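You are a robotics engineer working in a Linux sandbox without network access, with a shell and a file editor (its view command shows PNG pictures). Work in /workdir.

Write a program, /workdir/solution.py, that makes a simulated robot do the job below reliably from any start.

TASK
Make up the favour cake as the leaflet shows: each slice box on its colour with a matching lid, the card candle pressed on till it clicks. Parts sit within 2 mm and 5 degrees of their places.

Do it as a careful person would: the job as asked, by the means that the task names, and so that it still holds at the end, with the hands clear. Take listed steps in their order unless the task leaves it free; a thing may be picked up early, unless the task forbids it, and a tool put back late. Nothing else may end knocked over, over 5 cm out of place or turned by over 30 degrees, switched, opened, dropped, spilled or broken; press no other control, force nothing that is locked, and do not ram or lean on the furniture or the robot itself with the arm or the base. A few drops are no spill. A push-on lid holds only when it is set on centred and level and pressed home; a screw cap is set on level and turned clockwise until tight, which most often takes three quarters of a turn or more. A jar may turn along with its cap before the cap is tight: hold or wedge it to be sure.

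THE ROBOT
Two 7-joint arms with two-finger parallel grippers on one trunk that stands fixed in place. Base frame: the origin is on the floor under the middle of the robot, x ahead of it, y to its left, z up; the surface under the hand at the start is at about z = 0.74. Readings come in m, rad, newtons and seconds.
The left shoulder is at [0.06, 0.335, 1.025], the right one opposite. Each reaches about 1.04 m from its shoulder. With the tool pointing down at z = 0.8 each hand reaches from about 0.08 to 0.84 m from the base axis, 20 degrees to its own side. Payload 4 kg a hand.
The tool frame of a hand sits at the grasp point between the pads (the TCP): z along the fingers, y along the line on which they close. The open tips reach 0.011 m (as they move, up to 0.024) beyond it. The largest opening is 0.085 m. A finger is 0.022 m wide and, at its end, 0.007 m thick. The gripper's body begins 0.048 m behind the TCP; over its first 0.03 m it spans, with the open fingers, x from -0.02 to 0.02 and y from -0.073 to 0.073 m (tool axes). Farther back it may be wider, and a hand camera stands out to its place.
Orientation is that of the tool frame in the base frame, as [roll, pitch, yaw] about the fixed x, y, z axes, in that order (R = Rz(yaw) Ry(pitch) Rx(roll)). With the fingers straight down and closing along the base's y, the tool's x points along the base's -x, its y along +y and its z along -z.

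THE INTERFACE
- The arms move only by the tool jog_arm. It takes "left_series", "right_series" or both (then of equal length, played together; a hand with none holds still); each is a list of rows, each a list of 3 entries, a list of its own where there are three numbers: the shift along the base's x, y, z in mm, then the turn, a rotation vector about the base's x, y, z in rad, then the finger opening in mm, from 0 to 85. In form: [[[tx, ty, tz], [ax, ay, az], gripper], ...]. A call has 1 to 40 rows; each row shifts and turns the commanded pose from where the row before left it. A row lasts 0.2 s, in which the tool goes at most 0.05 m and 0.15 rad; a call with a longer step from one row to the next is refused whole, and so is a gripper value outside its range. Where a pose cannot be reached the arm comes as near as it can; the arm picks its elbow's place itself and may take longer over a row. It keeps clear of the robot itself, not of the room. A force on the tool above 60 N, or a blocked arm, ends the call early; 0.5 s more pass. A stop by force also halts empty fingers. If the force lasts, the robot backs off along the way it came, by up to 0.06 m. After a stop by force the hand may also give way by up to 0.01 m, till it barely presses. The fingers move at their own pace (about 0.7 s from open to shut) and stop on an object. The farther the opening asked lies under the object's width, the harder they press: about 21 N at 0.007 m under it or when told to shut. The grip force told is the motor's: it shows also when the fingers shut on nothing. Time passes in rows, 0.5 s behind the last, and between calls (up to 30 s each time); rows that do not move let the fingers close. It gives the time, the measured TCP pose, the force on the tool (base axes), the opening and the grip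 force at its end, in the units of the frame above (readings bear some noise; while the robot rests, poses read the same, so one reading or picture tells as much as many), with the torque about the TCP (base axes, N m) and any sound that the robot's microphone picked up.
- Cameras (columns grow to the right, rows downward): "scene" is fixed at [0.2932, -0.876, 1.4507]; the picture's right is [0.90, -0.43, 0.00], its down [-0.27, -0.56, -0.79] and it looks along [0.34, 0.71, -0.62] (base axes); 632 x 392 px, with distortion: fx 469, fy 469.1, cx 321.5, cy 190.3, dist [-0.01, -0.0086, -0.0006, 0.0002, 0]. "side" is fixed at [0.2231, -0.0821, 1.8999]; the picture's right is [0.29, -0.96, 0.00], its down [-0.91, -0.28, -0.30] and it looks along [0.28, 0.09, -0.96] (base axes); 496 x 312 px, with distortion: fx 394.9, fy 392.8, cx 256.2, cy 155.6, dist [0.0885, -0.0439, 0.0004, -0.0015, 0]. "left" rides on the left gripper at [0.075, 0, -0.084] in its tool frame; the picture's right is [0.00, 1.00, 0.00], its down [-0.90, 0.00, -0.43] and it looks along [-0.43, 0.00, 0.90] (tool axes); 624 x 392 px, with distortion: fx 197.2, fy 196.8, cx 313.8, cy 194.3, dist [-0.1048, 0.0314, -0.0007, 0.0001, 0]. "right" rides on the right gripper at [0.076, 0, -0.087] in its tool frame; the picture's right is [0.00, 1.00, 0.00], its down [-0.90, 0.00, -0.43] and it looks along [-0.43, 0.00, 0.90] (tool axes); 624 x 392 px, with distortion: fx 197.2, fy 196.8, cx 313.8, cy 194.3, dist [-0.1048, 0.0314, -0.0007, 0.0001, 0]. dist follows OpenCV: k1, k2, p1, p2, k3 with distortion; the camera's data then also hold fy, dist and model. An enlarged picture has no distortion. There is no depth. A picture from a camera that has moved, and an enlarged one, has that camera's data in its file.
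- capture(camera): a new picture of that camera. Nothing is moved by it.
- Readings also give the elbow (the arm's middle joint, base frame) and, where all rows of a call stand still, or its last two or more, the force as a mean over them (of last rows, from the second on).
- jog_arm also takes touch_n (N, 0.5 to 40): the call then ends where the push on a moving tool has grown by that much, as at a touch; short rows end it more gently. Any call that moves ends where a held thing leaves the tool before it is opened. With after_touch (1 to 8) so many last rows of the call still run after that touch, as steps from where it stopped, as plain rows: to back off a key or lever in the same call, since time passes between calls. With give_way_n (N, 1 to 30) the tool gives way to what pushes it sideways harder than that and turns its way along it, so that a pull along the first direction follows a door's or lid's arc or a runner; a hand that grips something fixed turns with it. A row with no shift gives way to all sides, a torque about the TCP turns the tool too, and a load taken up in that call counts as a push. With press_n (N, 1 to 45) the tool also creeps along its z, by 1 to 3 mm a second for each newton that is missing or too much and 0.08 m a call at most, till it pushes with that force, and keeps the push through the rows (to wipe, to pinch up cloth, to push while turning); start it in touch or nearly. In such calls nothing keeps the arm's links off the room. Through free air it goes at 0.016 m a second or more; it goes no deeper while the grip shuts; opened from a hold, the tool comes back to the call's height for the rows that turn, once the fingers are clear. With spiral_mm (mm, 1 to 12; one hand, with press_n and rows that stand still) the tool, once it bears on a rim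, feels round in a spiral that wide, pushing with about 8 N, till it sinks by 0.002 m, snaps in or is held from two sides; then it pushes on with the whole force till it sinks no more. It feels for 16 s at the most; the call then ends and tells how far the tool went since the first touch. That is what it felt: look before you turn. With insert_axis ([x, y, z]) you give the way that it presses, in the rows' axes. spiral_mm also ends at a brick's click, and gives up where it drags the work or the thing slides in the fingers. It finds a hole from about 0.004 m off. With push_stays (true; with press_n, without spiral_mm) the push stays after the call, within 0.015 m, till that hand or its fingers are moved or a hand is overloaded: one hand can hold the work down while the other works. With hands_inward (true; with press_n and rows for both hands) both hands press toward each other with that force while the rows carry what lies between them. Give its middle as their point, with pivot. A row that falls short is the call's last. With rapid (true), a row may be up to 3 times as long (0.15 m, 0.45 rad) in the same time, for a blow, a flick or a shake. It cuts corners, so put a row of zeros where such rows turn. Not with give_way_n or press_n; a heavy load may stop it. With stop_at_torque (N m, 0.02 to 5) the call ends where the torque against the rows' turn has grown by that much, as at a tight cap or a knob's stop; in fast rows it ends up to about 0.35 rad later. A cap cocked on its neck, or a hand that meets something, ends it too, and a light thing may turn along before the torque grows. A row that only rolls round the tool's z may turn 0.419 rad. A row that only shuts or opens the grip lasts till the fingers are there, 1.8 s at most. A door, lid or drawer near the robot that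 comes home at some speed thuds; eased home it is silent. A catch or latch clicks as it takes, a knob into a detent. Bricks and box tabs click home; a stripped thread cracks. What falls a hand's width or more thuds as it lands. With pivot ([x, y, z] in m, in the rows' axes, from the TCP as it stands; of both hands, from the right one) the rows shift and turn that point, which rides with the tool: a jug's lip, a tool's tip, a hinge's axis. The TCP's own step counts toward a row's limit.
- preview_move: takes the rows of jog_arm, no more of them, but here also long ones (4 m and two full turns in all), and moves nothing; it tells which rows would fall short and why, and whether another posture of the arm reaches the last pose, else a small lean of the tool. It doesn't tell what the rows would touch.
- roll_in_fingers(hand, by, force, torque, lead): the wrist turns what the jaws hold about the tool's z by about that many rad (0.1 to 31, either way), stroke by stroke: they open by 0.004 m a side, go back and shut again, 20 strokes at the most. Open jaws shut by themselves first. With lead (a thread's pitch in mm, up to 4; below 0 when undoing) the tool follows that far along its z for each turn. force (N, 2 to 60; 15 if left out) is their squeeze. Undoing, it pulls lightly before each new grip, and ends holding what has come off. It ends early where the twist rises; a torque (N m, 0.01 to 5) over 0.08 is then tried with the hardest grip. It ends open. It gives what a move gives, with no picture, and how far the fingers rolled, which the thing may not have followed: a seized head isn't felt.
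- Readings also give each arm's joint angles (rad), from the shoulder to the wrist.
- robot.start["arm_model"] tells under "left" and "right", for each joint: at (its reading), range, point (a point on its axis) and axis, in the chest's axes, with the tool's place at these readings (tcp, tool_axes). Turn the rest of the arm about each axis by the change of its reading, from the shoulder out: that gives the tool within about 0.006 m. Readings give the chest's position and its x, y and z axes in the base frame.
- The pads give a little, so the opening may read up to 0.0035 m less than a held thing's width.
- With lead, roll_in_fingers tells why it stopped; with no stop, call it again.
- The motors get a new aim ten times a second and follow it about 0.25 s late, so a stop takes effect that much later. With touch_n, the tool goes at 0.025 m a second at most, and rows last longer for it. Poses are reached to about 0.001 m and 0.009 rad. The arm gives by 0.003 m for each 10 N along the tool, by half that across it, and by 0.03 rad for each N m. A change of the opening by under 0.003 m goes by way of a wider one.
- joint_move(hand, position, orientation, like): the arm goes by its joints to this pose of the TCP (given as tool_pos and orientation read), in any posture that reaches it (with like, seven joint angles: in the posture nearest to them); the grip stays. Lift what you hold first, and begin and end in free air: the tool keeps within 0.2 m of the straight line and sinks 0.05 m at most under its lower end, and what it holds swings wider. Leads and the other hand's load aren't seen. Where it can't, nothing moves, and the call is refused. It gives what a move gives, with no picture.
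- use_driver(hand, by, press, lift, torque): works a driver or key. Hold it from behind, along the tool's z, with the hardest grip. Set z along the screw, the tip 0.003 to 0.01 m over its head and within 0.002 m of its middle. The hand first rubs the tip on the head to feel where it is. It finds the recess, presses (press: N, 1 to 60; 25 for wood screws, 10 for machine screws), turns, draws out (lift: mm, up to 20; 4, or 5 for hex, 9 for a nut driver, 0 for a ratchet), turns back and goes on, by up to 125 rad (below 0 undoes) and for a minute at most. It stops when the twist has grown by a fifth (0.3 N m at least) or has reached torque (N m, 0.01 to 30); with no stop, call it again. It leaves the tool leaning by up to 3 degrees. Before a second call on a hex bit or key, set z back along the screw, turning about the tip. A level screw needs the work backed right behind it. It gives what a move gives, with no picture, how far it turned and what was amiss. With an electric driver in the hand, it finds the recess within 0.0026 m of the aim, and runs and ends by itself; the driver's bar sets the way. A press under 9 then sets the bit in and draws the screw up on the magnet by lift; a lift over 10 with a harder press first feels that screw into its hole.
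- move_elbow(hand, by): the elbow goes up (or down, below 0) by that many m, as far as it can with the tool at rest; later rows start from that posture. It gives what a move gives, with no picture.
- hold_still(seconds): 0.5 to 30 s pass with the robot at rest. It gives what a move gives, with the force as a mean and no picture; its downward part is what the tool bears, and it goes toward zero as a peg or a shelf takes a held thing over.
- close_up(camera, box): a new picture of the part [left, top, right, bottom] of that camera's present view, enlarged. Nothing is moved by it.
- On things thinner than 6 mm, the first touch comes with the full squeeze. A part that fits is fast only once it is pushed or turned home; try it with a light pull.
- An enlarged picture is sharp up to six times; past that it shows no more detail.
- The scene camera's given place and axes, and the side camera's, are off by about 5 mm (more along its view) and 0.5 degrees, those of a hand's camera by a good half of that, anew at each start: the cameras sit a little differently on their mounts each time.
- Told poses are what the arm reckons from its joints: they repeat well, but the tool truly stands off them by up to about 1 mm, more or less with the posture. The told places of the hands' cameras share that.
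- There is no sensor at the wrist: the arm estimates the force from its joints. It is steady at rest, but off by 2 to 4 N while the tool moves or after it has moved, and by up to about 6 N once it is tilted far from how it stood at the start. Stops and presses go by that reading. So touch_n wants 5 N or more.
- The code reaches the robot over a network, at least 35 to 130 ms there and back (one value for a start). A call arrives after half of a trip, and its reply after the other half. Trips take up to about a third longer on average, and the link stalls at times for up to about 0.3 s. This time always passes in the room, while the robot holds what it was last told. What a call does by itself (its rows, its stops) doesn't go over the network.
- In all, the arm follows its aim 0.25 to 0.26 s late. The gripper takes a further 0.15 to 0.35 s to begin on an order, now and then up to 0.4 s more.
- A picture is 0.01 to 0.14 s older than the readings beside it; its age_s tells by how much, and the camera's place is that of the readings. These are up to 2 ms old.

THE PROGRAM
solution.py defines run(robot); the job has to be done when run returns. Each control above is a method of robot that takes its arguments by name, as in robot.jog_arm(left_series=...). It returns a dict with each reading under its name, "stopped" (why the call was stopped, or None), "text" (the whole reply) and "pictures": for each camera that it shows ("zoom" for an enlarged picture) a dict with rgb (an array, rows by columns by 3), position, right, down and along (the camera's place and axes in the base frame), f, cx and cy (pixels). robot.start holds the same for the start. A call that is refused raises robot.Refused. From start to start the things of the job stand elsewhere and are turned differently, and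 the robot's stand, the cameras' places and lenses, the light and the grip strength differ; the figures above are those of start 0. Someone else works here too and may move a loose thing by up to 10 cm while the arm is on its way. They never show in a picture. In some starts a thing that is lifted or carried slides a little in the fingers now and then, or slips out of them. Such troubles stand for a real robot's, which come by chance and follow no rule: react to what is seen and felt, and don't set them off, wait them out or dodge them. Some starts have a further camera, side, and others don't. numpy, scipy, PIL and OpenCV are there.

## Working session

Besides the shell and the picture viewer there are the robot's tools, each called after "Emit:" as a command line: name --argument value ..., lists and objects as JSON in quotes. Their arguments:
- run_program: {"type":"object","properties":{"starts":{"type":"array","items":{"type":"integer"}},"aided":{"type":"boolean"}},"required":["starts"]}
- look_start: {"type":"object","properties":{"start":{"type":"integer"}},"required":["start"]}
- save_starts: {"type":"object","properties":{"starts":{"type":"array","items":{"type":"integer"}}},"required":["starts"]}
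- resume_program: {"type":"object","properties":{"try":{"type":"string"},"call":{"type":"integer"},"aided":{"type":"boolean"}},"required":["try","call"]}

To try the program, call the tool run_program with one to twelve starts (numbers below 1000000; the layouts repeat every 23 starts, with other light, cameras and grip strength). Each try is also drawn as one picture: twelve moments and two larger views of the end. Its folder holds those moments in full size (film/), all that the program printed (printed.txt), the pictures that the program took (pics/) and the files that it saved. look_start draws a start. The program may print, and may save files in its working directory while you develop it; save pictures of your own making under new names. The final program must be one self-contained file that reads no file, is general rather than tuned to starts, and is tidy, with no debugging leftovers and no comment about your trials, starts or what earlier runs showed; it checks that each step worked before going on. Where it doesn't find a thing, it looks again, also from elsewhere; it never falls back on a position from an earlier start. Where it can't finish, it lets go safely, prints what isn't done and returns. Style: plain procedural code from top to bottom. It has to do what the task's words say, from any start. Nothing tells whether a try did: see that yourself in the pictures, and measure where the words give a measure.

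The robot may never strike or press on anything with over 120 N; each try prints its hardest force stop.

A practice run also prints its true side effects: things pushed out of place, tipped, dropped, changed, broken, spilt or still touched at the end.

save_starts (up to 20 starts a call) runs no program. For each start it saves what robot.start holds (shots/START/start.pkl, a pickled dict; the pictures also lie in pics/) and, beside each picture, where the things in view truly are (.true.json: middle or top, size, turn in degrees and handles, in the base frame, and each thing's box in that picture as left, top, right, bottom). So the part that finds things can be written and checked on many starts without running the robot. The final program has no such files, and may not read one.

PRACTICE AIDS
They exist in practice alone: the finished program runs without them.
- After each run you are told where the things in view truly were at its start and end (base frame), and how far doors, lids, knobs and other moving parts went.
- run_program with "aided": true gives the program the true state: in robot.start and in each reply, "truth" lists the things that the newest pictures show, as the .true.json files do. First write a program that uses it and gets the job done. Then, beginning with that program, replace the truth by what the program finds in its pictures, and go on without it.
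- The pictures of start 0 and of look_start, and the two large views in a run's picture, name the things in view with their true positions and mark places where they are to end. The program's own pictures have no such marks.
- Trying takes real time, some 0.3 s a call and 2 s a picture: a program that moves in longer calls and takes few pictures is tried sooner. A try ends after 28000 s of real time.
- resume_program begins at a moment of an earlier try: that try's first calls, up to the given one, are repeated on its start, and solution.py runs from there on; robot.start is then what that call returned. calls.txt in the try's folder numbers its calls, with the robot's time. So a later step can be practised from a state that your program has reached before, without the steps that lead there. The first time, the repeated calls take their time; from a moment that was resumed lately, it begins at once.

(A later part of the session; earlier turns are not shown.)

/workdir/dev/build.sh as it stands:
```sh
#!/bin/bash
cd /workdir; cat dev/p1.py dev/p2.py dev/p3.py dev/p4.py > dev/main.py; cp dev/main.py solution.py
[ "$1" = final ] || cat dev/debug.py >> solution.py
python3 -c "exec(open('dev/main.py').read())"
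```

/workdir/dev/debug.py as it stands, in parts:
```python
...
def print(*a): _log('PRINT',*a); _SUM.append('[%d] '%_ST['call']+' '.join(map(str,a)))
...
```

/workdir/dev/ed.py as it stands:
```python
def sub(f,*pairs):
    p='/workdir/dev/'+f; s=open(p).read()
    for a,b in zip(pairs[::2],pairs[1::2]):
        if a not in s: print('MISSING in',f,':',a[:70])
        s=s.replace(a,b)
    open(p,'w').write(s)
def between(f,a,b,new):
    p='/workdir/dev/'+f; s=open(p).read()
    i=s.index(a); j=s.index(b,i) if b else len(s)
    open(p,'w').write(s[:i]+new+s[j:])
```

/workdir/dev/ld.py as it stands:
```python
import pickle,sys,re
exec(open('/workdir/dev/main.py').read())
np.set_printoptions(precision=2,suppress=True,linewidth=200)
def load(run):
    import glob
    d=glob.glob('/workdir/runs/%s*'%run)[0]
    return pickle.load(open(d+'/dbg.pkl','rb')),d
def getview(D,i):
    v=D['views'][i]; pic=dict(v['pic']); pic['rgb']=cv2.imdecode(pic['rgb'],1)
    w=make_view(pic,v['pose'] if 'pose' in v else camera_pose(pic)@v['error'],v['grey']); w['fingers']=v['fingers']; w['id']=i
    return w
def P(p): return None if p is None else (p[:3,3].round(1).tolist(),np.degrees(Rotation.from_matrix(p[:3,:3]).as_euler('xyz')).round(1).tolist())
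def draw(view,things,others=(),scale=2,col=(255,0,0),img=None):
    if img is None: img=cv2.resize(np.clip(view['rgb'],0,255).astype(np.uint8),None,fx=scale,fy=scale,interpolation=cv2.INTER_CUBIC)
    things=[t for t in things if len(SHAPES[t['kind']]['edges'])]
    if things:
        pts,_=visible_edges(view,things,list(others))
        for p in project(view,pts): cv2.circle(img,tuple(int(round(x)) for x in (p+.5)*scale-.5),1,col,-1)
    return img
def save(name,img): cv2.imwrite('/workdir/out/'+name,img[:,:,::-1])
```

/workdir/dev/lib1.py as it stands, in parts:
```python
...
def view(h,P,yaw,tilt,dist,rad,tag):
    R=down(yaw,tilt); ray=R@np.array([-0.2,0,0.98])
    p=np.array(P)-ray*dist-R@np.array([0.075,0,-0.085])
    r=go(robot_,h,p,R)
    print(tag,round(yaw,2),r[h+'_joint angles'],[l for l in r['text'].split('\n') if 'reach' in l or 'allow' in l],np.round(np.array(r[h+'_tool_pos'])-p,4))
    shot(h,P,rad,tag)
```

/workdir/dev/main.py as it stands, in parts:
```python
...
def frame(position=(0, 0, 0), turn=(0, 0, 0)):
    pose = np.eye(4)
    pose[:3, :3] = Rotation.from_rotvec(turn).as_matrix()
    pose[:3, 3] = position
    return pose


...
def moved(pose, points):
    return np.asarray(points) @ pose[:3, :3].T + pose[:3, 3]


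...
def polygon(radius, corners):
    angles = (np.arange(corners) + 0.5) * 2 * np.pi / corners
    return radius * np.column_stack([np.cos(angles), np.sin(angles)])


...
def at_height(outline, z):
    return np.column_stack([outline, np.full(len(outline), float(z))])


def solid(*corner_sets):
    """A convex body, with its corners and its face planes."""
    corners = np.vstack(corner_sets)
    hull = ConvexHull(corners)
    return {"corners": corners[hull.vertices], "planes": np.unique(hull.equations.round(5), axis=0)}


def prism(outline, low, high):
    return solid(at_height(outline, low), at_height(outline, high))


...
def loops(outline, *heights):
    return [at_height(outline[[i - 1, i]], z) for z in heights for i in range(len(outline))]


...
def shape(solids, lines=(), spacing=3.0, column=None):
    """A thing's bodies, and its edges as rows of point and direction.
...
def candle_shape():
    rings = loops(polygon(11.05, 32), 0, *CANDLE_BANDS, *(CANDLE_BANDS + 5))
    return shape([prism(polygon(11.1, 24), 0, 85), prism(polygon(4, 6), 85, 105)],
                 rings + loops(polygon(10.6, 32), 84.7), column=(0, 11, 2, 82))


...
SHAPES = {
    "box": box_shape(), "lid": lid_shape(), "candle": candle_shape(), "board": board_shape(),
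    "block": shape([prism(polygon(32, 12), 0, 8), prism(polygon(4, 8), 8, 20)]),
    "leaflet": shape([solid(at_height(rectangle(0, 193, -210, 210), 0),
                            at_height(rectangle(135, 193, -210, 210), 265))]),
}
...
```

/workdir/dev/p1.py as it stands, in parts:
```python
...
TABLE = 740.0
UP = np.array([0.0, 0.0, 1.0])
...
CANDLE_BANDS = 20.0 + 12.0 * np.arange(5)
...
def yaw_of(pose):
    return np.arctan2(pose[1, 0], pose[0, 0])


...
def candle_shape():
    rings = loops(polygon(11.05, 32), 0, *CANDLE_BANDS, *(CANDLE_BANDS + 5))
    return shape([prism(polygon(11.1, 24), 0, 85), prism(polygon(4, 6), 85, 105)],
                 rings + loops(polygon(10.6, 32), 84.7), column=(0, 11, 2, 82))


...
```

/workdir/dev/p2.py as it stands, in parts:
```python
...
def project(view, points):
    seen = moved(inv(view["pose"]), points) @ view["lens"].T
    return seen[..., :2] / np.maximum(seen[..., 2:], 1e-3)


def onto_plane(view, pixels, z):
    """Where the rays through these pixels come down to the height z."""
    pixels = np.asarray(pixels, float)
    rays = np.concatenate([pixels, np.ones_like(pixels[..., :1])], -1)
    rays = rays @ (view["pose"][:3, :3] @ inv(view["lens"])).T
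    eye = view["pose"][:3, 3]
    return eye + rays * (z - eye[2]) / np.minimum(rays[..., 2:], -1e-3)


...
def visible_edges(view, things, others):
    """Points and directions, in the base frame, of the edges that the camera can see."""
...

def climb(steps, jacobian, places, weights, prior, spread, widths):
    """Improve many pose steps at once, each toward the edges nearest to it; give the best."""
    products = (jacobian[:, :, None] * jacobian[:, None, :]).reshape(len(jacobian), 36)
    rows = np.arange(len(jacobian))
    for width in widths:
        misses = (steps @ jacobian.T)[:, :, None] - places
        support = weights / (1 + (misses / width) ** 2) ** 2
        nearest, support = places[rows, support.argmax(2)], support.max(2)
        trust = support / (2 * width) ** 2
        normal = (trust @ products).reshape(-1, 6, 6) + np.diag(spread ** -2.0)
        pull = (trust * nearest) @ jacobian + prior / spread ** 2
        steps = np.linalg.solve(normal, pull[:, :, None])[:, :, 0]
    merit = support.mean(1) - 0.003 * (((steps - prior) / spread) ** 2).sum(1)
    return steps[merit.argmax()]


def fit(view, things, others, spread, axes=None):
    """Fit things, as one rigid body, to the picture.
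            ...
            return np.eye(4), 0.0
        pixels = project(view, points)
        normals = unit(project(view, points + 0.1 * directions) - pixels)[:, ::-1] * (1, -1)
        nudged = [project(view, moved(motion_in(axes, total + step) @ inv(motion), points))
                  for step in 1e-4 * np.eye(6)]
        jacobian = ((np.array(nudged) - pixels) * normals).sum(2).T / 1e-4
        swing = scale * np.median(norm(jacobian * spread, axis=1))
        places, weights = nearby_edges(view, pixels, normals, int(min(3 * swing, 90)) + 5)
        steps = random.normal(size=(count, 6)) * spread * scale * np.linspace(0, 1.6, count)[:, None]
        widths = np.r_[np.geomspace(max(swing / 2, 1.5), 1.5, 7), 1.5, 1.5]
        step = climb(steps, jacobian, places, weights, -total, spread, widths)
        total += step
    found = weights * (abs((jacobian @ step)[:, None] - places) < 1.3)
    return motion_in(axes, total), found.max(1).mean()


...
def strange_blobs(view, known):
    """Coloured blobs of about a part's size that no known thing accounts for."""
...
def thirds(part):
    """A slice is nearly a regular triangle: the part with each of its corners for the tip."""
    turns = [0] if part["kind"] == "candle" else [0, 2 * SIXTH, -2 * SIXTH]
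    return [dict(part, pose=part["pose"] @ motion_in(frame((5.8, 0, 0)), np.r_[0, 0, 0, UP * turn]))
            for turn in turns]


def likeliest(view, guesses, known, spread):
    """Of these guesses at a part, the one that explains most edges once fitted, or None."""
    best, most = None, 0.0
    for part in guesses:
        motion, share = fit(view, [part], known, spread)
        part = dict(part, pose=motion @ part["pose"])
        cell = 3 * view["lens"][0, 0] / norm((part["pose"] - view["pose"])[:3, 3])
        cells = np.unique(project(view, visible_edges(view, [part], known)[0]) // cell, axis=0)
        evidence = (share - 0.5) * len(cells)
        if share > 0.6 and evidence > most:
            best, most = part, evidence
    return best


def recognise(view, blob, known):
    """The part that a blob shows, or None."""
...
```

View /workdir/out/a.png

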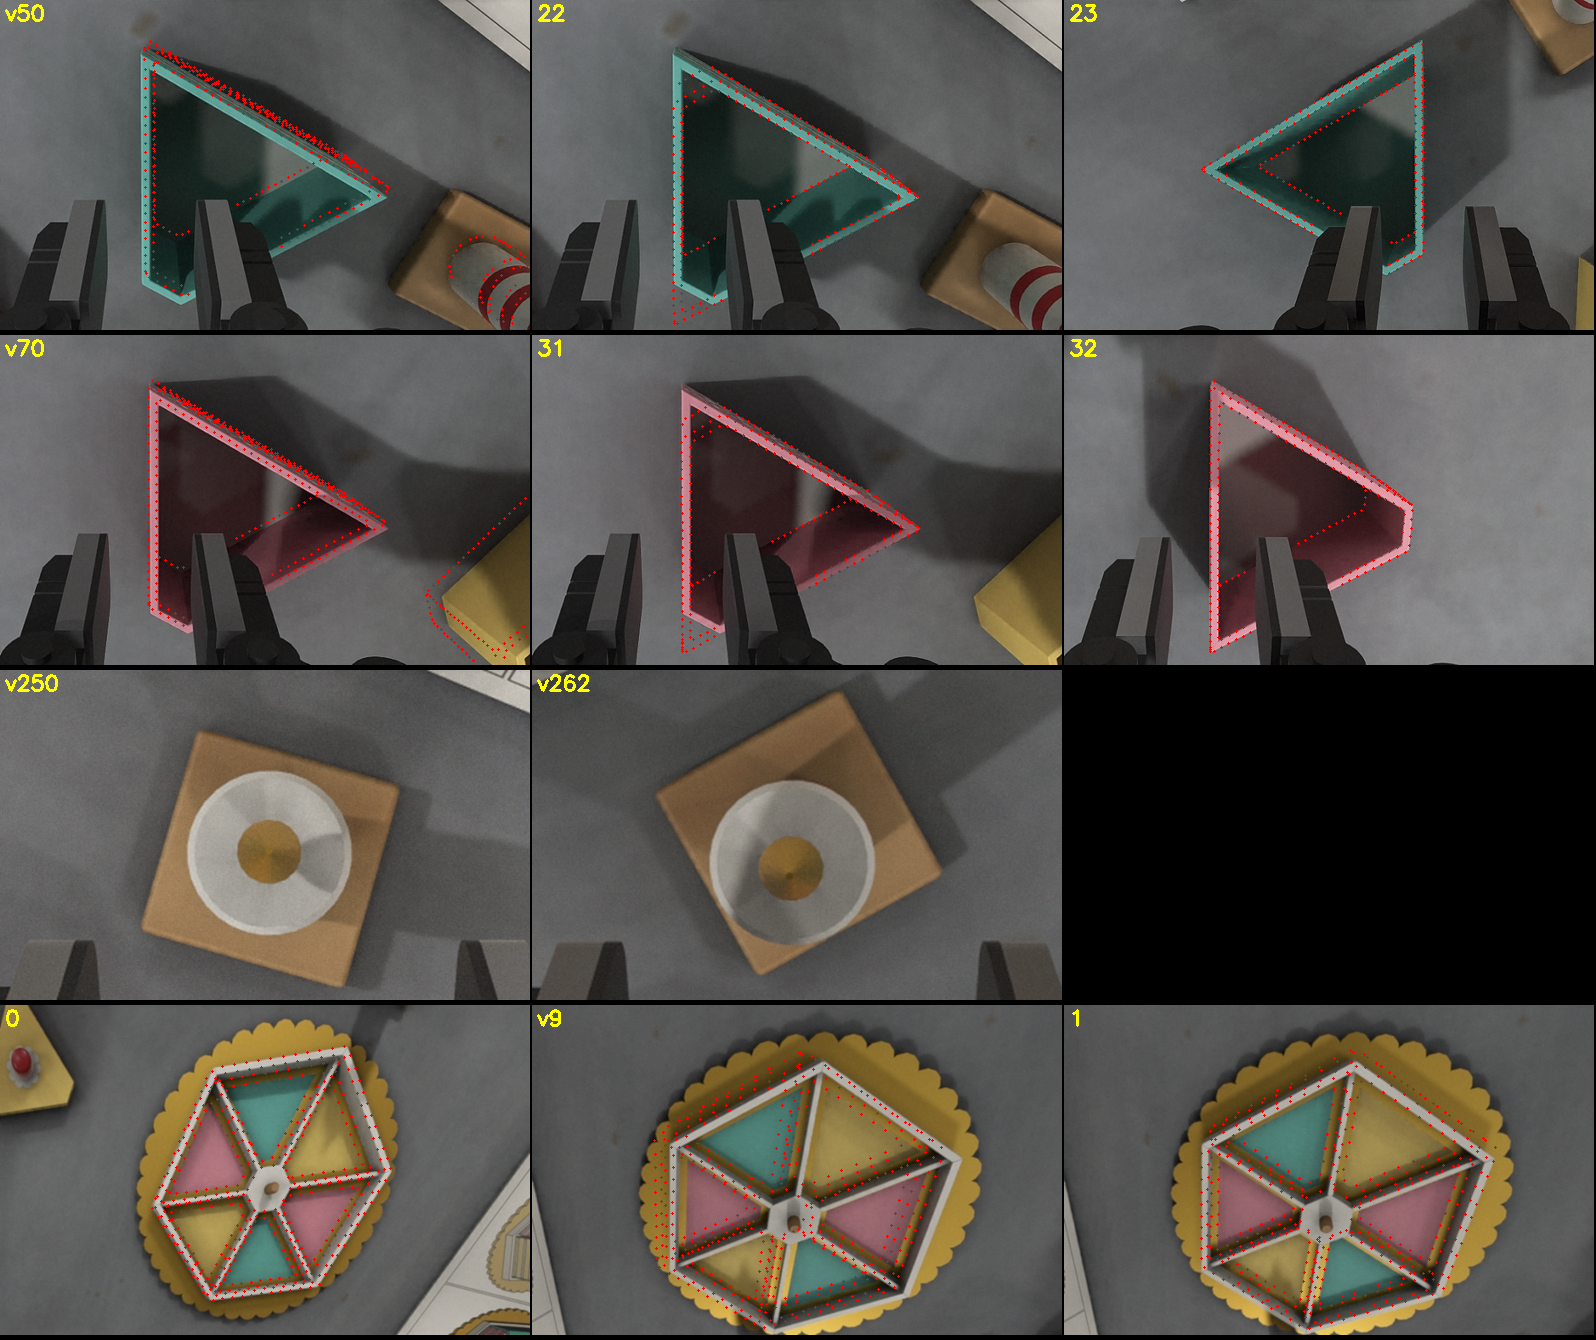

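```bash
cd /workdir && cp dev/main.py dev/main_013.py && cat > /tmp/e.py <<'EOF'
exec(open('/workdir/dev/ed.py').read())
sub('p2.py',
'''def climb(steps,''','''def fair_shares(pixels, normals, width):
    """Weights that count model edges which fall on one line of the picture only once."""
    gaps = (pixels[None] - pixels[:, None]) / width
    across = np.einsum("ijd,id->ij", gaps, normals)
    crowd = (np.exp(-across ** 2 - (gaps ** 2).sum(2) / 25) * (normals @ normals.T) ** 4).sum(1)
    return 1 / crowd / np.mean(1 / crowd)


def climb(steps,''',
'''        steps = random.normal(size=(count, 6))''','''        weights *= fair_shares(pixels, normals, max(1.5, 1.2 * magnification(view, points)))[:, None]
        steps = random.normal(size=(count, 6))''',
'''def onto_plane(''','''def magnification(view, points):
    """Pixels to the mm at these points."""
    return view["lens"][0, 0] / max(1.0, np.median(moved(inv(view["pose"]), points)[..., 2]))


def onto_plane(''',
'''        cell = 3 * view["lens"][0, 0] / norm((part["pose"] - view["pose"])[:3, 3])''','''        cell = 3 * magnification(view, part["pose"][:3, 3])''')
sub('p1.py','''rings + loops(polygon(10.6, 32), 84.7), column''','''rings + loops(polygon(11, 48), 85) + loops(polygon(4.2, 16), 86), column''')
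EOF
python3 /tmp/e.py; dev/build.sh; cat > /tmp/t.py <<'EOF'
exec(open('/workdir/dev/ld.py').read())
D,d=load('013_start12')
print(D['views'][250]['truth'])
ims=[]
for i in (250,262):
    v=getview(D,i); T=D['views'][i]['things']; c=[t for t in T if t['kind']=='candle'][0]
    m,s=fit(v,[c],[t for t in T if t is not c],(3,3,1.5,.01,.01,.05)); c=dict(c,pose=m@c['pose']); print(P(c['pose']),s); ims.append(draw(v,[c],scale=1.25))
D,d=load('013_start8')
for f in D['fits']:
    if f['things'][0]['kind']=='candle' and f['view']>100 and len(ims)<6:
        v=getview(D,f['view']); m,s=fit(v,f['things'],f['others'],f['spread'],f['pivot']); c=dict(f['things'][0]); c['pose']=m@c['pose']; print(f['view'],P(c['pose']),s); ims.append(draw(v,[c],scale=1.25))
ims=[cv2.copyMakeBorder(i,0,490-i.shape[0],0,780-i.shape[1],0) for i in ims]
save('a.png',np.vstack([np.hstack(ims[i:i+2]) for i in range(0,len(ims)-1,2)]))
EOF
python3 /tmp/t.py
```

```text
[{'name': 'cake board', 'centre': [0.665, 0.03, 0.754], 'size': [0.204, 0.204, 0.028], 'yaw': -90.0, 'tilt': 0, 'foot_top_z': [0.74, 0.768]}, {'name': 'pink slice box', 'centre': [0.711, 0.03, 0.768], 'size': [0.08, 0.058, 0.045], 'yaw': -90.0, 'tilt': 0, 'foot_top_z': [0.746, 0.791]}, {'name': 'pink slice lid', 'centre': [0.711, 0.031, 0.798], 'size': [0.08, 0.058, 0.028], 'yaw': -90.0, 'tilt': 0, 'foot_top_z': [0.784, 0.812]}, {'name': 'yellow slice box', 'centre': [0.688, 0.069, 0.768], 'size': [0.08, 0.058, 0.045], 'yaw': -30.0, 'tilt': 0, 'foot_top_z': [0.746, 0.791]}, {'name': 'yellow slice lid', 'centre': [0.688, 0.069, 0.798], 'size': [0.08, 0.058, 0.028], 'yaw': -30.0, 'tilt': 0, 'foot_top_z': [0.784, 0.812]}, {'name': 'teal slice box', 'centre': [0.688, -0.008, 0.768], 'size': [0.08, 0.058, 0.045], 'yaw': -150.0, 'tilt': 0, 'foot_top_z':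 [0.746, 0.791]}, {'name': 'teal slice lid', 'centre': [0.643, 0.07, 0.798], 'size': [0.08, 0.058, 0.028], 'yaw': 30.0, 'tilt': 0, 'foot_top_z': [0.784, 0.812]}, {'name': 'pink slice box', 'centre': [0.62, 0.031, 0.768], 'size': [0.08, 0.058, 0.045], 'yaw': 90.0, 'tilt': 0, 'foot_top_z': [0.746, 0.791]}, {'name': 'pink slice lid', 'centre': [0.621, 0.031, 0.798], 'size': [0.08, 0.058, 0.028], 'yaw': 90.0, 'tilt': 0, 'foot_top_z': [0.784, 0.812]}, {'name': 'yellow slice box', 'centre': [0.643, -0.009, 0.768], 'size': [0.08, 0.058, 0.045], 'yaw': 150.0, 'tilt': 0, 'foot_top_z': [0.746, 0.791]}, {'name': 'yellow slice lid', 'centre': [0.644, -0.009, 0.798], 'size': [0.08, 0.058, 0.028], 'yaw': 150.0, 'tilt': 0, 'foot_top_z': [0.784, 0.812]}, {'name': 'teal slice box', 'centre': [0.643, 0.07, 0.768], 'size': [0.08, 0.058, 0.045], 'yaw': 30.0, 'tilt': 0, 'foot_top_z': [0.746, 0.791]}, {'name': 'teal slice lid', 'centre': [0.687, -0.008, 0.798], 'size': [0.08, 0.058, 0.028], 'yaw': -150.0, 'tilt': 0, 'foot_top_z': [0.784, 0.812]}, {'name': 'card candle', 'centre': [0.825, 0.022, 0.8], 'size': [0.022, 0.022, 0.105], 'yaw': -83.0, 'tilt': 0, 'foot_top_z': [0.748, 0.853]}, {'name': 'peg block', 'centre': [0.825, 0.022, 0.75], 'size': [0.044, 0.044, 0.02], 'yaw': -83.0, 'tilt': 0, 'foot_top_z': [0.74, 0.76]}, {'name': 'leaflet', 'centre': [0.97, -0.009, 0.873], 'size': [0.42, 0.193, 0.265], 'yaw': -90.0, 'tilt': 0, 'foot_top_z': [0.74, 1.005]}]
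([824.6, 20.8, 749.7], [-0.1, -0.0, 0.0]) 0.989675608960967
([824.9, 21.5, 749.8], [0.0, 0.1, 0.0]) 0.7421740426940213
272 ([769.0, 146.5, 748.7], [-0.1, -0.1, 0.0]) 0.7653328878462006
278 ([615.0, 81.5, 809.2], [0.1, -0.0, -0.3]) 0.7809782432387047
281 ([615.3, 80.4, 773.9], [0.2, 0.2, -0.3]) 0.7963333462464938
286 ([615.6, 80.6, 757.6], [-0.1, 0.3, -0.2]) 0.6733895306266492
```

View /workdir/out/a.png

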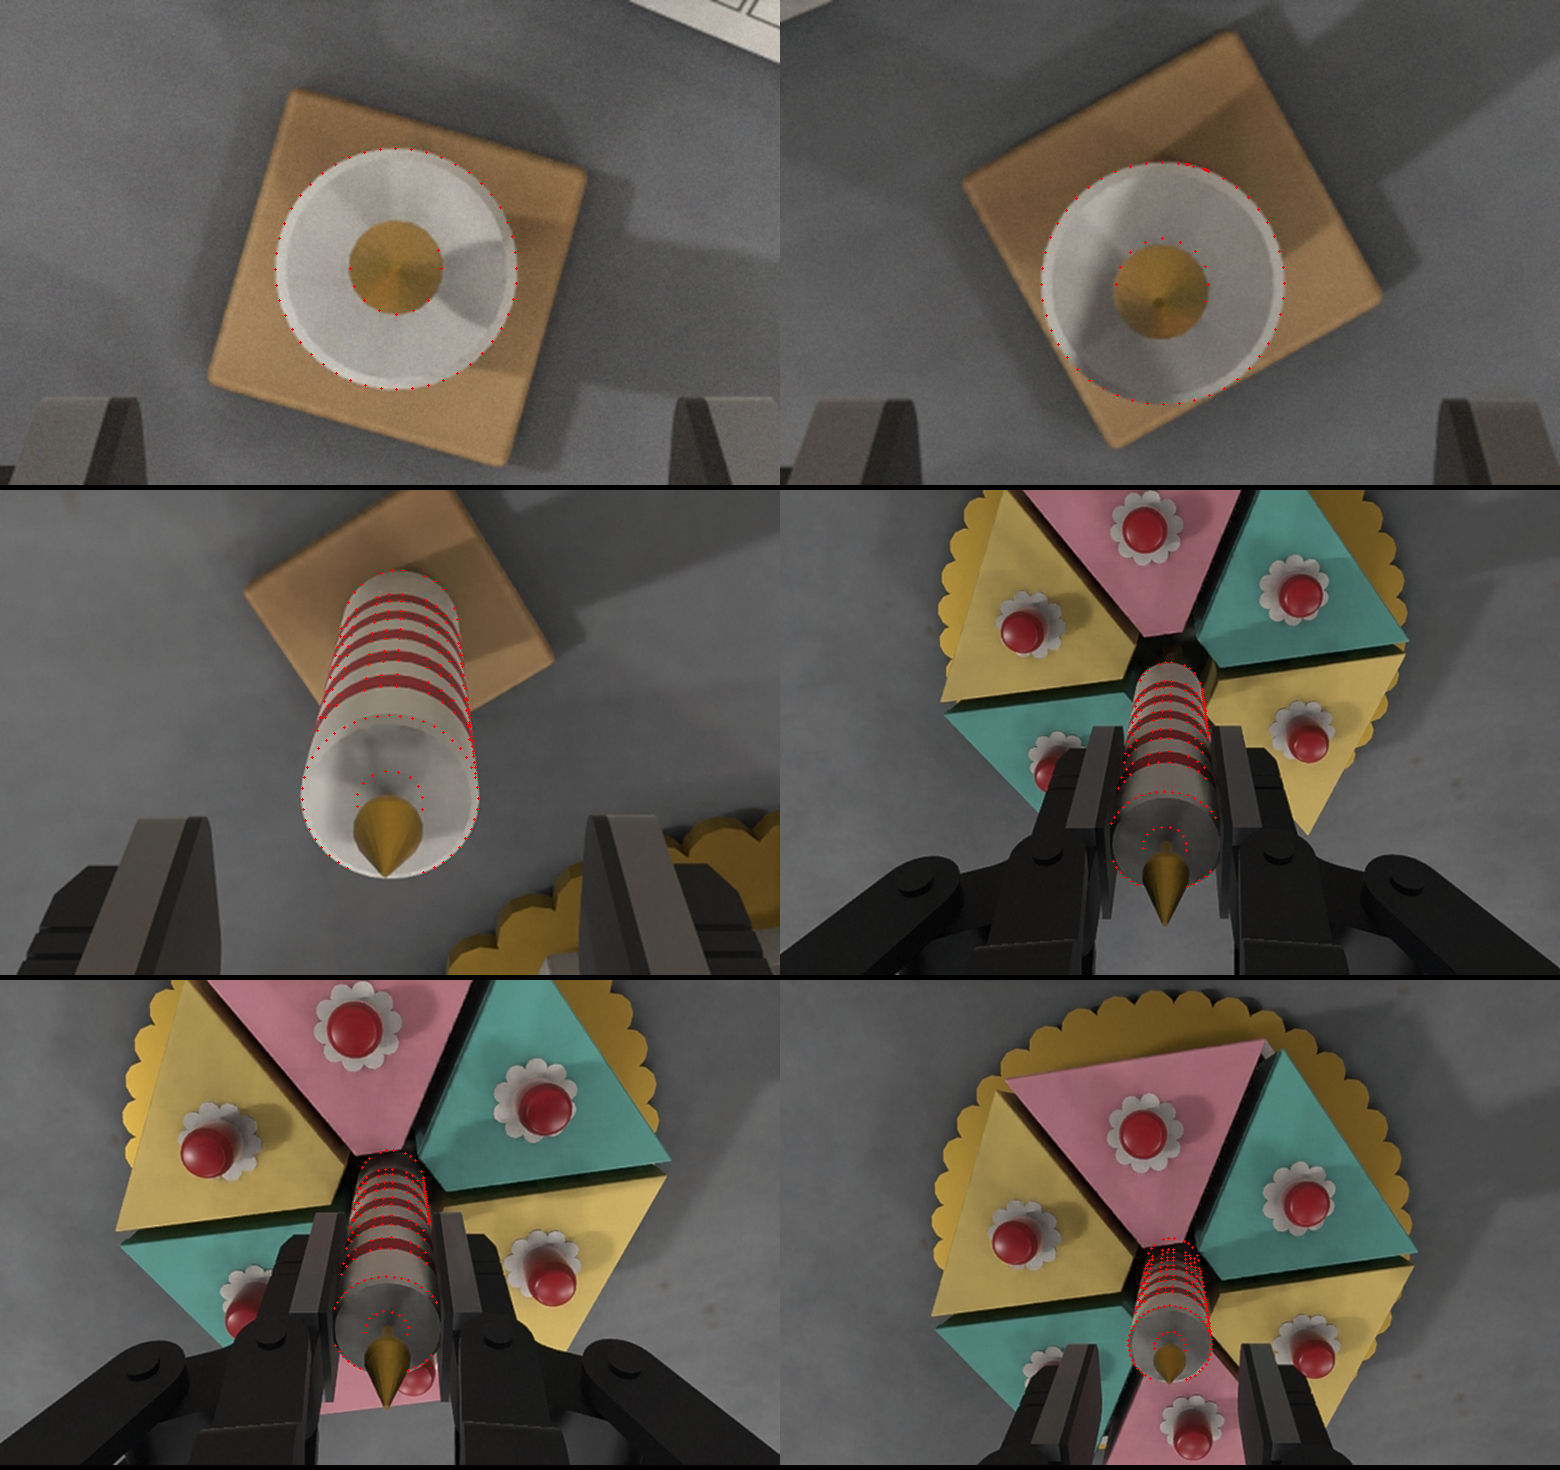

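```bash
cd /workdir && cat > /tmp/t.py <<'EOF'
exec(open('/workdir/dev/ld.py').read())
cases=[]
for r in ('013_start8','013_start6','013_start13','013_start20','012_start1'):
    D,d=load(r)
    for f in D['fits']:
        if f['things'][0]['kind']=='candle' and f['view']>100 and f['result'][1]>.6: cases.append((getview(D,f['view']),dict(f['things'][0],pose=f['result'][0]@f['things'][0]['pose']),f['others']))
D,d=load('013_start12')
for i in (250,262):
    T=D['views'][i]['things']; c=[t for t in T if t['kind']=='candle'][0]; cases.append((getview(D,i),dict(c,pose=frame((824.7,21,749.7))),[]))
print(len(cases))
def model(top=85,fz=93,fr=3.6,r=11,b0=20,bs=12,bw=5,br=11.05):
    bands=b0+bs*np.arange(5)
    rings = loops(polygon(br, 32), *bands, *(bands + bw))
    SHAPES['candle']=shape([prism(polygon(10.8, 24), 0, top), solid(at_height(polygon(fr-.2, 8),fz),[(0,0,top),(0,0,105)])],rings + loops(polygon(r, 48), 0,top)+loops(polygon(fr,16),fz), column=(0, r, 2, 84))
def score(**k):
    model(**k); return np.array([fit(v,[c],o[:0],(.5,.5,.5,.01,.01,.01))[1] for v,c,o in cases])
p=dict(top=86,fz=93,fr=3.6,r=11,b0=20,bs=12,bw=5,br=11.1)
for name,vals in (('top',(85,85.5,86,86.5,87)),('fz',(92,93,94,95)),('fr',(3.4,3.6,3.8,4)),('br',(11.05,11.2,11.4)),('r',(10.85,11,11.15))):
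    res=[score(**dict(p,**{name:x})).mean() for x in vals]; p[name]=vals[int(np.argmax(res))]; print(name,vals,np.round(res,3).tolist(),flush=True)
print(score(**p))
EOF
time python3 /tmp/t.py
```

```text
22
top (85, 85.5, 86, 86.5, 87) [0.73, 0.71, 0.685, 0.665, 0.654]
fz (92, 93, 94, 95) [0.718, 0.73, 0.709, 0.696]
fr (3.4, 3.6, 3.8, 4) [0.724, 0.73, 0.748, 0.766]
br (11.05, 11.2, 11.4) [0.772, 0.754, 0.726]
r (10.85, 11, 11.15) [0.709, 0.772, 0.759]
[0.82 0.82 0.8  0.71 0.73 0.75 0.74 0.61 0.8  0.75 0.71 0.66 0.88 0.83 0.78 0.78 0.79 0.78 0.8  0.67 0.99 0.79]
real	0m25.146s
user	0m49.122s
sys	0m0.260s
```

```bash
cd /workdir && sed -i 's/br=11.05):/br=11.05,ir=10):/; s/+loops(polygon(fr,16),fz)/+loops(polygon(fr,16),fz)+(loops(polygon(ir,32),top) if ir else [])/; s/^p=dict.*/p=dict(top=85,fz=93,fr=4,r=11,br=11.05,ir=0)/; s/^for name,vals in .*/for name,vals in (("fr",(4,4.2,4.4)),("fz",(92,93,94)),("ir",(0,9.5,9.8,10,10.2)),("top",(84,84.5,85)),("br",(10.95,11,11.05,11.1))):/' /tmp/t.py && cat >> /tmp/t.py <<'EOF'
ims=[]
for v,c,o in [cases[i] for i in (0,1,7,21)]:
    m,s=fit(v,[c],[],(.5,.5,.5,.01,.01,.01)); ims.append(draw(v,[dict(c,pose=m@c['pose'])],scale=1.25))
ims=[cv2.copyMakeBorder(i,0,490-i.shape[0],0,780-i.shape[1],0) for i in ims]
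save('a.png',np.vstack([np.hstack(ims[i:i+2]) for i in range(0,len(ims)-1,2)]))
EOF
python3 /tmp/t.py
```

```text
22
fr (4, 4.2, 4.4) [0.772, 0.737, 0.693]
fz (92, 93, 94) [0.721, 0.772, 0.813]
ir (0, 9.5, 9.8, 10, 10.2) [0.813, 0.706, 0.743, 0.776, 0.774]
top (84, 84.5, 85) [0.787, 0.808, 0.813]
br (10.95, 11, 11.05, 11.1) [0.819, 0.817, 0.813, 0.805]
[0.9  0.86 0.87 0.73 0.78 0.79 0.75 0.78 0.86 0.76 0.72 0.68 0.88 0.92 0.82 0.79 0.85 0.82 0.81 0.74 0.99 0.93]
```

View /workdir/out/a.png

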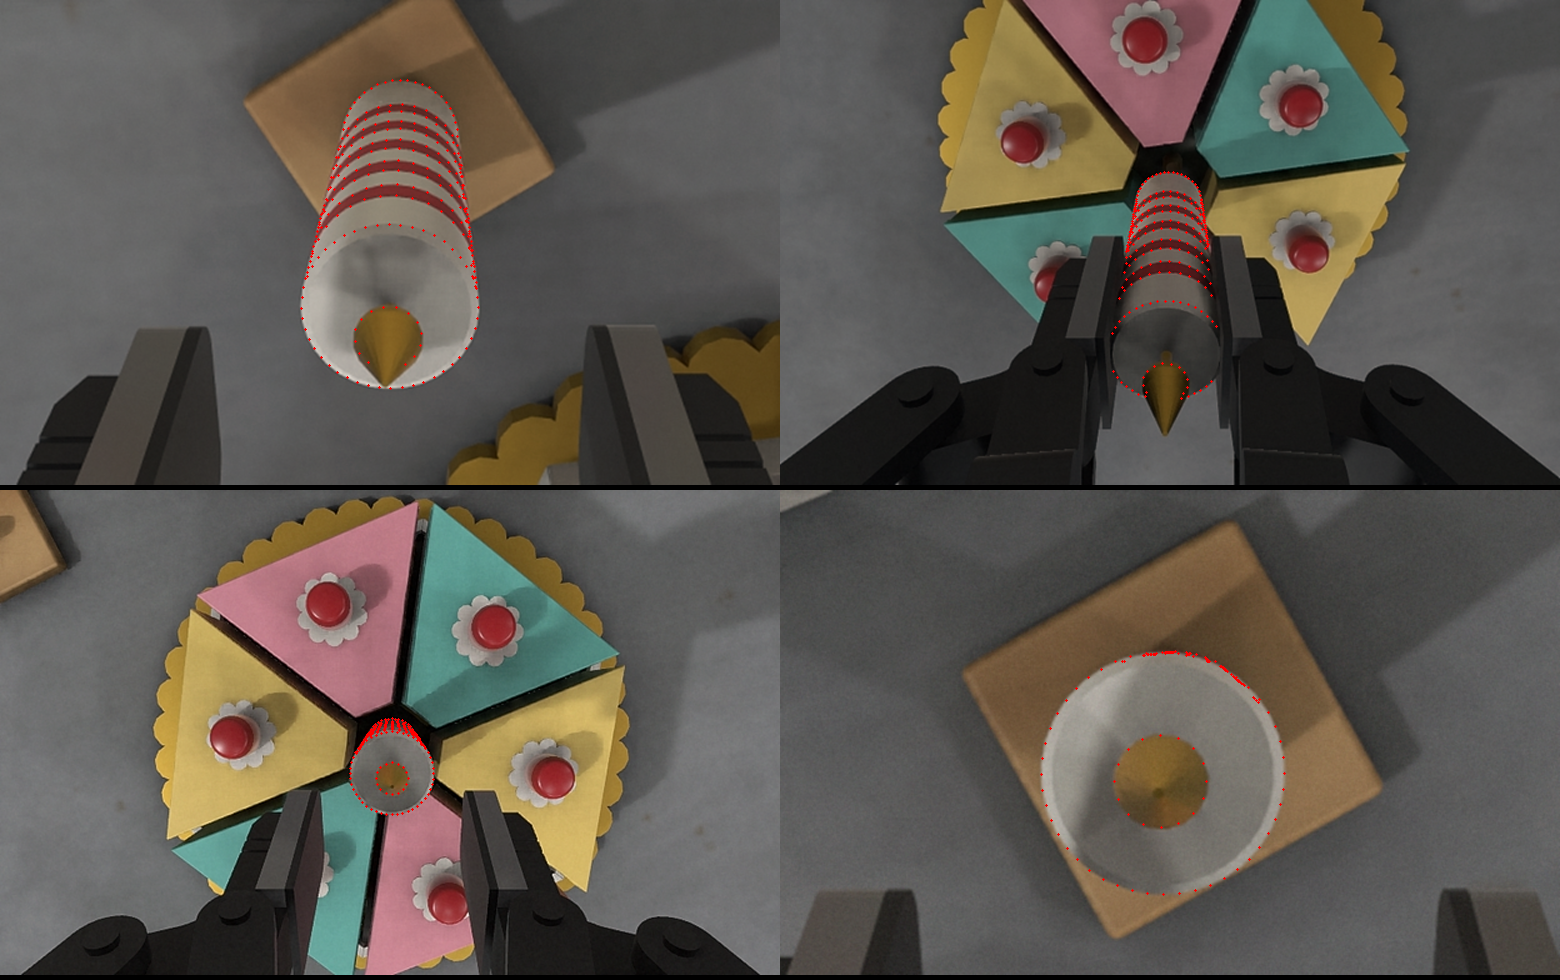

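```bash
cd /workdir && cat > /tmp/e.py <<'EOF'
exec(open('/workdir/dev/ed.py').read())
between('p1.py','def candle_shape','def board_shape','''def candle_shape():
    flame = solid(at_height(polygon(3.8, 8), 94), [85 * UP, 105 * UP])
    rings = loops(polygon(11, 32), 0, *CANDLE_BANDS, *(CANDLE_BANDS + 5))
    rings += loops(polygon(11, 48), 85) + loops(polygon(4, 16), 94)
    return shape([prism(polygon(10.8, 24), 0, 85), flame], rings, column=(0, 11, 2, 84))


''')
EOF
python3 /tmp/e.py; dev/build.sh; cat >> dev/ld.py <<'EOF'
def tr(truth,kind,pos):
    c=[t for t in truth or [] if t['name'].endswith(kind)]
    return min(c,key=lambda t:norm(np.array(t['centre'][:2])*1000-pos[:2])) if c else None
def yawerr(t,pose): return (np.degrees(yaw_of(pose))-t['yaw']-90+180)%360-180
EOF
cat > dev/bench.py <<'EOF'
exec(open('/workdir/dev/ld.py').read())
import glob,os
mode=sys.argv[1]; runs=[os.path.basename(p) for g in sys.argv[2:] for p in sorted(glob.glob('/workdir/runs/'+g))]
def ev(view,part,known,spread):
    motion, share = fit(view, [part], known, spread)
    part = dict(part, pose=motion @ part["pose"])
    cells = np.unique(project(view, visible_edges(view, [part], known)[0]) // (3*magnification(view,part['pose'][:3,3])), axis=0)
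    return (share-.5)*len(cells),share,part
for r in runs:
    D=pickle.load(open('/workdir/runs/%s/dbg.pkl'%r,'rb')); L=open('/workdir/runs/%s/log.txt'%r).read().split('\n')
    first=min(D['ck']) if D['ck'] else 1e9
    if mode=='pick':
        out=[]
        for l in L:
            m=re.match(r'\[(\d+) .*PICK \w+ (\w+) \w+ \((\[.*?\])',l)
            if not m: continue
            i=min(k for k in D['views'] if k>int(m[1])); V=D['views'][i]; pos=np.array(eval(m[3]))
            part=min((t for t in V['things'] if t['kind']==m[2]),key=lambda t:norm(t['pose'][:3,3]-pos)); t=tr(V['truth'],m[2],pos)
            v=getview(D,i); res=[ev(v,g,[x for x in V['things'] if x is not part],(3,3,1.5,.01,.01,.05)) for g in thirds(part)]
            if t is None or norm(np.array(t['centre'][:2])*1000-pos[:2])>16: out.append('moved(%.2f)'%max(x[1] for x in res)); continue
            good=[x for x in res if abs(yawerr(t,x[2]['pose']))<10]; bad=[x for x in res if abs(yawerr(t,x[2]['pose']))>=10]
            out.append('%s%d:%.2f/%+d'%(m[2][0],i,good[0][1],good[0][0]-max(x[0] for x in bad)) if good else 'none%d'%i)
        print(r,*out,flush=True)
    if mode=='scan':
        out=[]
        for i in sorted({int(re.match(r'\[(\d+)',l)[1]) for l in L if 'likeliest' in l}):
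            if i>first: break
            V=D['views'][i]; v=getview(D,i); mid=onto_plane(v,np.array(v['rgb'].shape[1::-1])/2,TABLE+20)
            for b in strange_blobs(v,V['things']):
                if norm(b['middle']-mid)<45:
                    p=recognise(v,b,V['things'])
                    if not p: out.append('-%d'%i); continue
                    t=tr(V['truth'],p['kind'],p['pose'][:3,3]); e=yawerr(t,p['pose']); d=norm(np.array(t['centre'][:2])*1000-p['pose'][:2,3])
                    out.append('%s%.0f'%(p['kind'][0],d) if abs(e)<4 and d<7 else 'BAD%d(%s %.0f %.0f)'%(i,p['kind'],e,d))
        print(r,*out,flush=True)
    if mode=='refit':
        sh={}
        for n,f in enumerate(D['fits']):
            if f['spread'][0]==.1 or f['view']<=first and f['things'][0]['kind']!='board': continue
            m,s=fit(getview(D,f['view']),f['things'],f['others'],f['spread'],f['pivot']); p=f['things'][0]['pose']; k=f['things'][0]['kind']+('H' if f['pivot'] is not None else '')
            sh.setdefault(k,[]).append(s)
            if norm((m@p-f['result'][0]@p)[:3,3])>1: print('  ',r,n,k,'old %.1f %.2f new %.1f %.2f'%(norm((f['result'][0]@p-p)[:3,3]),f['result'][1],norm((m@p-p)[:3,3]),s))
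        print(r,{k:(round(float(min(v)),2),round(float(np.mean(v)),2)) for k,v in sh.items()},flush=True)
EOF
export OMP_NUM_THREADS=1 OPENBLAS_NUM_THREADS=1; (python3 dev/bench.py pick '013*' > /tmp/pick.txt; python3 dev/bench.py refit '013*' > /tmp/refit.txt) & python3 dev/bench.py scan '013*' > /tmp/scan.txt; wait; cat /tmp/pick.txt /tmp/scan.txt /tmp/refit.txt
```

```text
013_start12 b54:0.95/+60 b70:0.90/+51 b86:0.96/+47 b102:0.95/+41 b118:0.93/+43 b134:0.88/+46 l151:0.95/+45 l167:0.93/+49 l185:0.94/+44 l202:0.93/+49 l218:0.94/+50 l234:0.95/+49
013_start13 b56:0.85/+37 b72:0.92/+51 b88:0.93/+68 b90:0.93/+40 b106:0.86/+62 b123:0.87/+36 b139:0.89/+42 l155:0.89/+45 l171:0.93/+48 l188:0.90/+52 l204:0.91/+40 l220:0.93/+41 l236:0.94/+52
013_start15 b54:0.96/+45 b61:0.89/+28 b80:0.97/+43 b96:0.93/+31 b113:0.95/+85 b129:0.94/+41 b148:0.92/+38 l173:0.92/+52 l189:0.96/+47 l205:0.96/+47 l221:0.93/+45 l237:0.93/+40 l254:0.96/+49 l268:0.91/+49
013_start16
013_start17 b54:0.96/+39 b71:0.92/+41 b87:0.97/+46 b103:0.98/+46 b119:0.96/+43 b136:0.97/+35
013_start20 b65:0.94/+46 b82:0.92/+57 b85:0.97/+39 b101:0.94/+51 b118:0.91/+43 b134:0.87/+34 b151:0.95/+65 b153:0.97/+42 l171:0.90/+48 l188:0.89/+51 l205:0.90/+44 l221:0.95/+46 l237:0.97/+47 l254:0.95/+49
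013_start22 b51:0.97/+32
013_start6 b50:0.90/+18 b52:0.94/+30 b54:0.86/+18 b70:0.87/+19 b72:0.96/+36 b74:0.85/+18 b90:0.98/+47 b106:0.91/+38 b122:0.95/+47 b139:0.95/+36 l156:0.83/+40 l172:0.95/+41 l188:0.92/+45 l204:0.94/+44 l220:0.99/+53 l236:0.86/+50
013_start7 b51:0.96/+55 b67:0.97/+46 b84:0.97/+47 moved(0.08) b105:0.97/+42 b121:0.93/+37 b137:0.94/+47 l153:0.94/+49 l169:0.92/+47 l186:0.94/+50 l203:0.94/+55 l219:0.93/+44
013_start8 b62:0.98/+43 b78:0.94/+49 b94:0.99/+46 b110:0.96/+45 b126:0.95/+31 b142:0.95/+44 l159:0.95/+43 l183:0.95/+51 moved(0.07) l203:0.89/+45 l222:0.92/+43 l238:0.95/+40 l255:0.94/+48
013_start9 b65:0.97/+43 b82:0.98/+47 b98:0.97/+42 b114:0.98/+48 b130:0.89/+59
013_start12 l1 l3 l1 l2 l3 l2 b2 -29 -29 -29 b2 -44 b2 b1 b2 -48 -48 -49 b1
013_start13 l2 l3 l1 l2 l1 l3 b4 -31 -31 -31 -45 b0 b3 -48 b2 -50 b2 b4
013_start15 l1 l2 l2 -23 l3 -26 b4 l2 l1 b1 b0 b2 b2 -47 b2
013_start16
013_start17 l0 l2 l1 l2 l3 -25 l2 b1 b0 -43 -44 b1 -46 -47 -47 -47 b2 b3 b5
013_start20 l1 l2 l3 l3 -23 b5 b5 l1 l3 b1 b1 b2 b2 -47 -48 -48 -48 -49 -49 -50 -50 -53 -54 -54 -55 -56 -56 -57 -57 -57 -58 -58 -58 -58
013_start22 l1 l2 l3 l3 b2 b3 b4 l2 l2 b2 b1 b2
013_start6 l0 l2 l2 l1 l3 l2 b3 b4 b4 b1 b2 b4
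013_start7 l2 l2 l1 l3 l2 l1 -27 -27 -27 b2 b1 b2 b2 b2 b2
013_start8 l1 l2 l1 l2 l2 -23 -24 -25 -28 b1 b1 -42 -44 -45 -46 -47 l5 b2 b1 b4 b3
013_start9 l1 l3 l2 l3 l4 -24 -28 -28 -28 -29 -30 b1 b1 b2 -48 -49 b4 b2 b4 -58 l3
013_start12 {'board': (0.71, 0.86), 'boxH': (0.79, 0.9), 'box': (0.72, 0.87), 'lidH': (0.67, 0.74), 'lid': (0.89, 0.93), 'candle': (0.8, 0.82)}
013_start13 {'board': (0.78, 0.85), 'boxH': (0.8, 0.86), 'box': (0.85, 0.89), 'lidH': (0.69, 0.76), 'lid': (0.87, 0.92), 'candleH': (0.73, 0.74), 'candle': (0.73, 0.73)}
   013_start15 61 boxH old 4.6 0.89 new 5.8 0.91
013_start15 {'board': (0.69, 0.87), 'boxH': (0.8, 0.89), 'box': (0.88, 0.92), 'lidH': (0.79, 0.87), 'lid': (0.9, 0.94), 'candle': (0.81, 0.83)}
013_start16 {'board': (0.58, 0.73)}
013_start17 {'board': (0.77, 0.88), 'boxH': (0.82, 0.89), 'box': (0.83, 0.9)}
   013_start20 113 candleH old 0.3 0.82 new 1.3 0.84
013_start20 {'board': (0.8, 0.89), 'boxH': (0.76, 0.87), 'box': (0.85, 0.91), 'lidH': (0.7, 0.81), 'lid': (0.86, 0.94), 'candleH': (0.84, 0.86), 'candle': (0.75, 0.75)}
   013_start22 24 boxH old 4.9 0.80 new 1.3 0.87
   013_start22 26 boxH old 0.3 0.80 new 5.5 0.84
   013_start22 28 boxH old 4.5 0.86 new 5.6 0.90
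   013_start22 30 boxH old 4.5 0.80 new 1.2 0.85
   013_start22 32 boxH old 2.9 0.81 new 5.5 0.88
   013_start22 34 boxH old 1.2 0.83 new 6.1 0.84
   013_start22 36 boxH old 0.4 0.83 new 3.5 0.76
   013_start22 38 boxH old 0.5 0.81 new 6.4 0.82
   013_start22 40 boxH old 1.4 0.80 new 3.5 0.70
   013_start22 42 boxH old 0.9 0.83 new 6.0 0.83
   013_start22 44 boxH old 0.4 0.81 new 3.3 0.74
   013_start22 46 boxH old 0.2 0.83 new 6.8 0.83
013_start22 {'board': (0.87, 0.93), 'boxH': (0.7, 0.82)}
013_start6 {'board': (0.74, 0.88), 'boxH': (0.88, 0.93), 'box': (0.85, 0.89), 'lidH': (0.77, 0.86), 'lid': (0.91, 0.93), 'candleH': (0.75, 0.77), 'candle': (0.8, 0.8)}
013_start7 {'board': (0.78, 0.88), 'boxH': (0.88, 0.93), 'box': (0.0, 0.82), 'lidH': (0.74, 0.84), 'lid': (0.93, 0.95)}
   013_start8 33 boxH old 1.4 0.88 new 0.3 0.90
   013_start8 47 boxH old 1.9 0.93 new 0.1 0.96
   013_start8 59 boxH old 1.9 0.89 new 0.3 0.94
013_start8 {'board': (0.74, 0.88), 'boxH': (0.85, 0.91), 'box': (0.0, 0.85), 'lidH': (0.64, 0.76), 'lid': (0.9, 0.94), 'candleH': (0.84, 0.85), 'candle': (0.77, 0.77)}
013_start9 {'board': (0.84, 0.89), 'boxH': (0.86, 0.9), 'box': (0.88, 0.91)}
```

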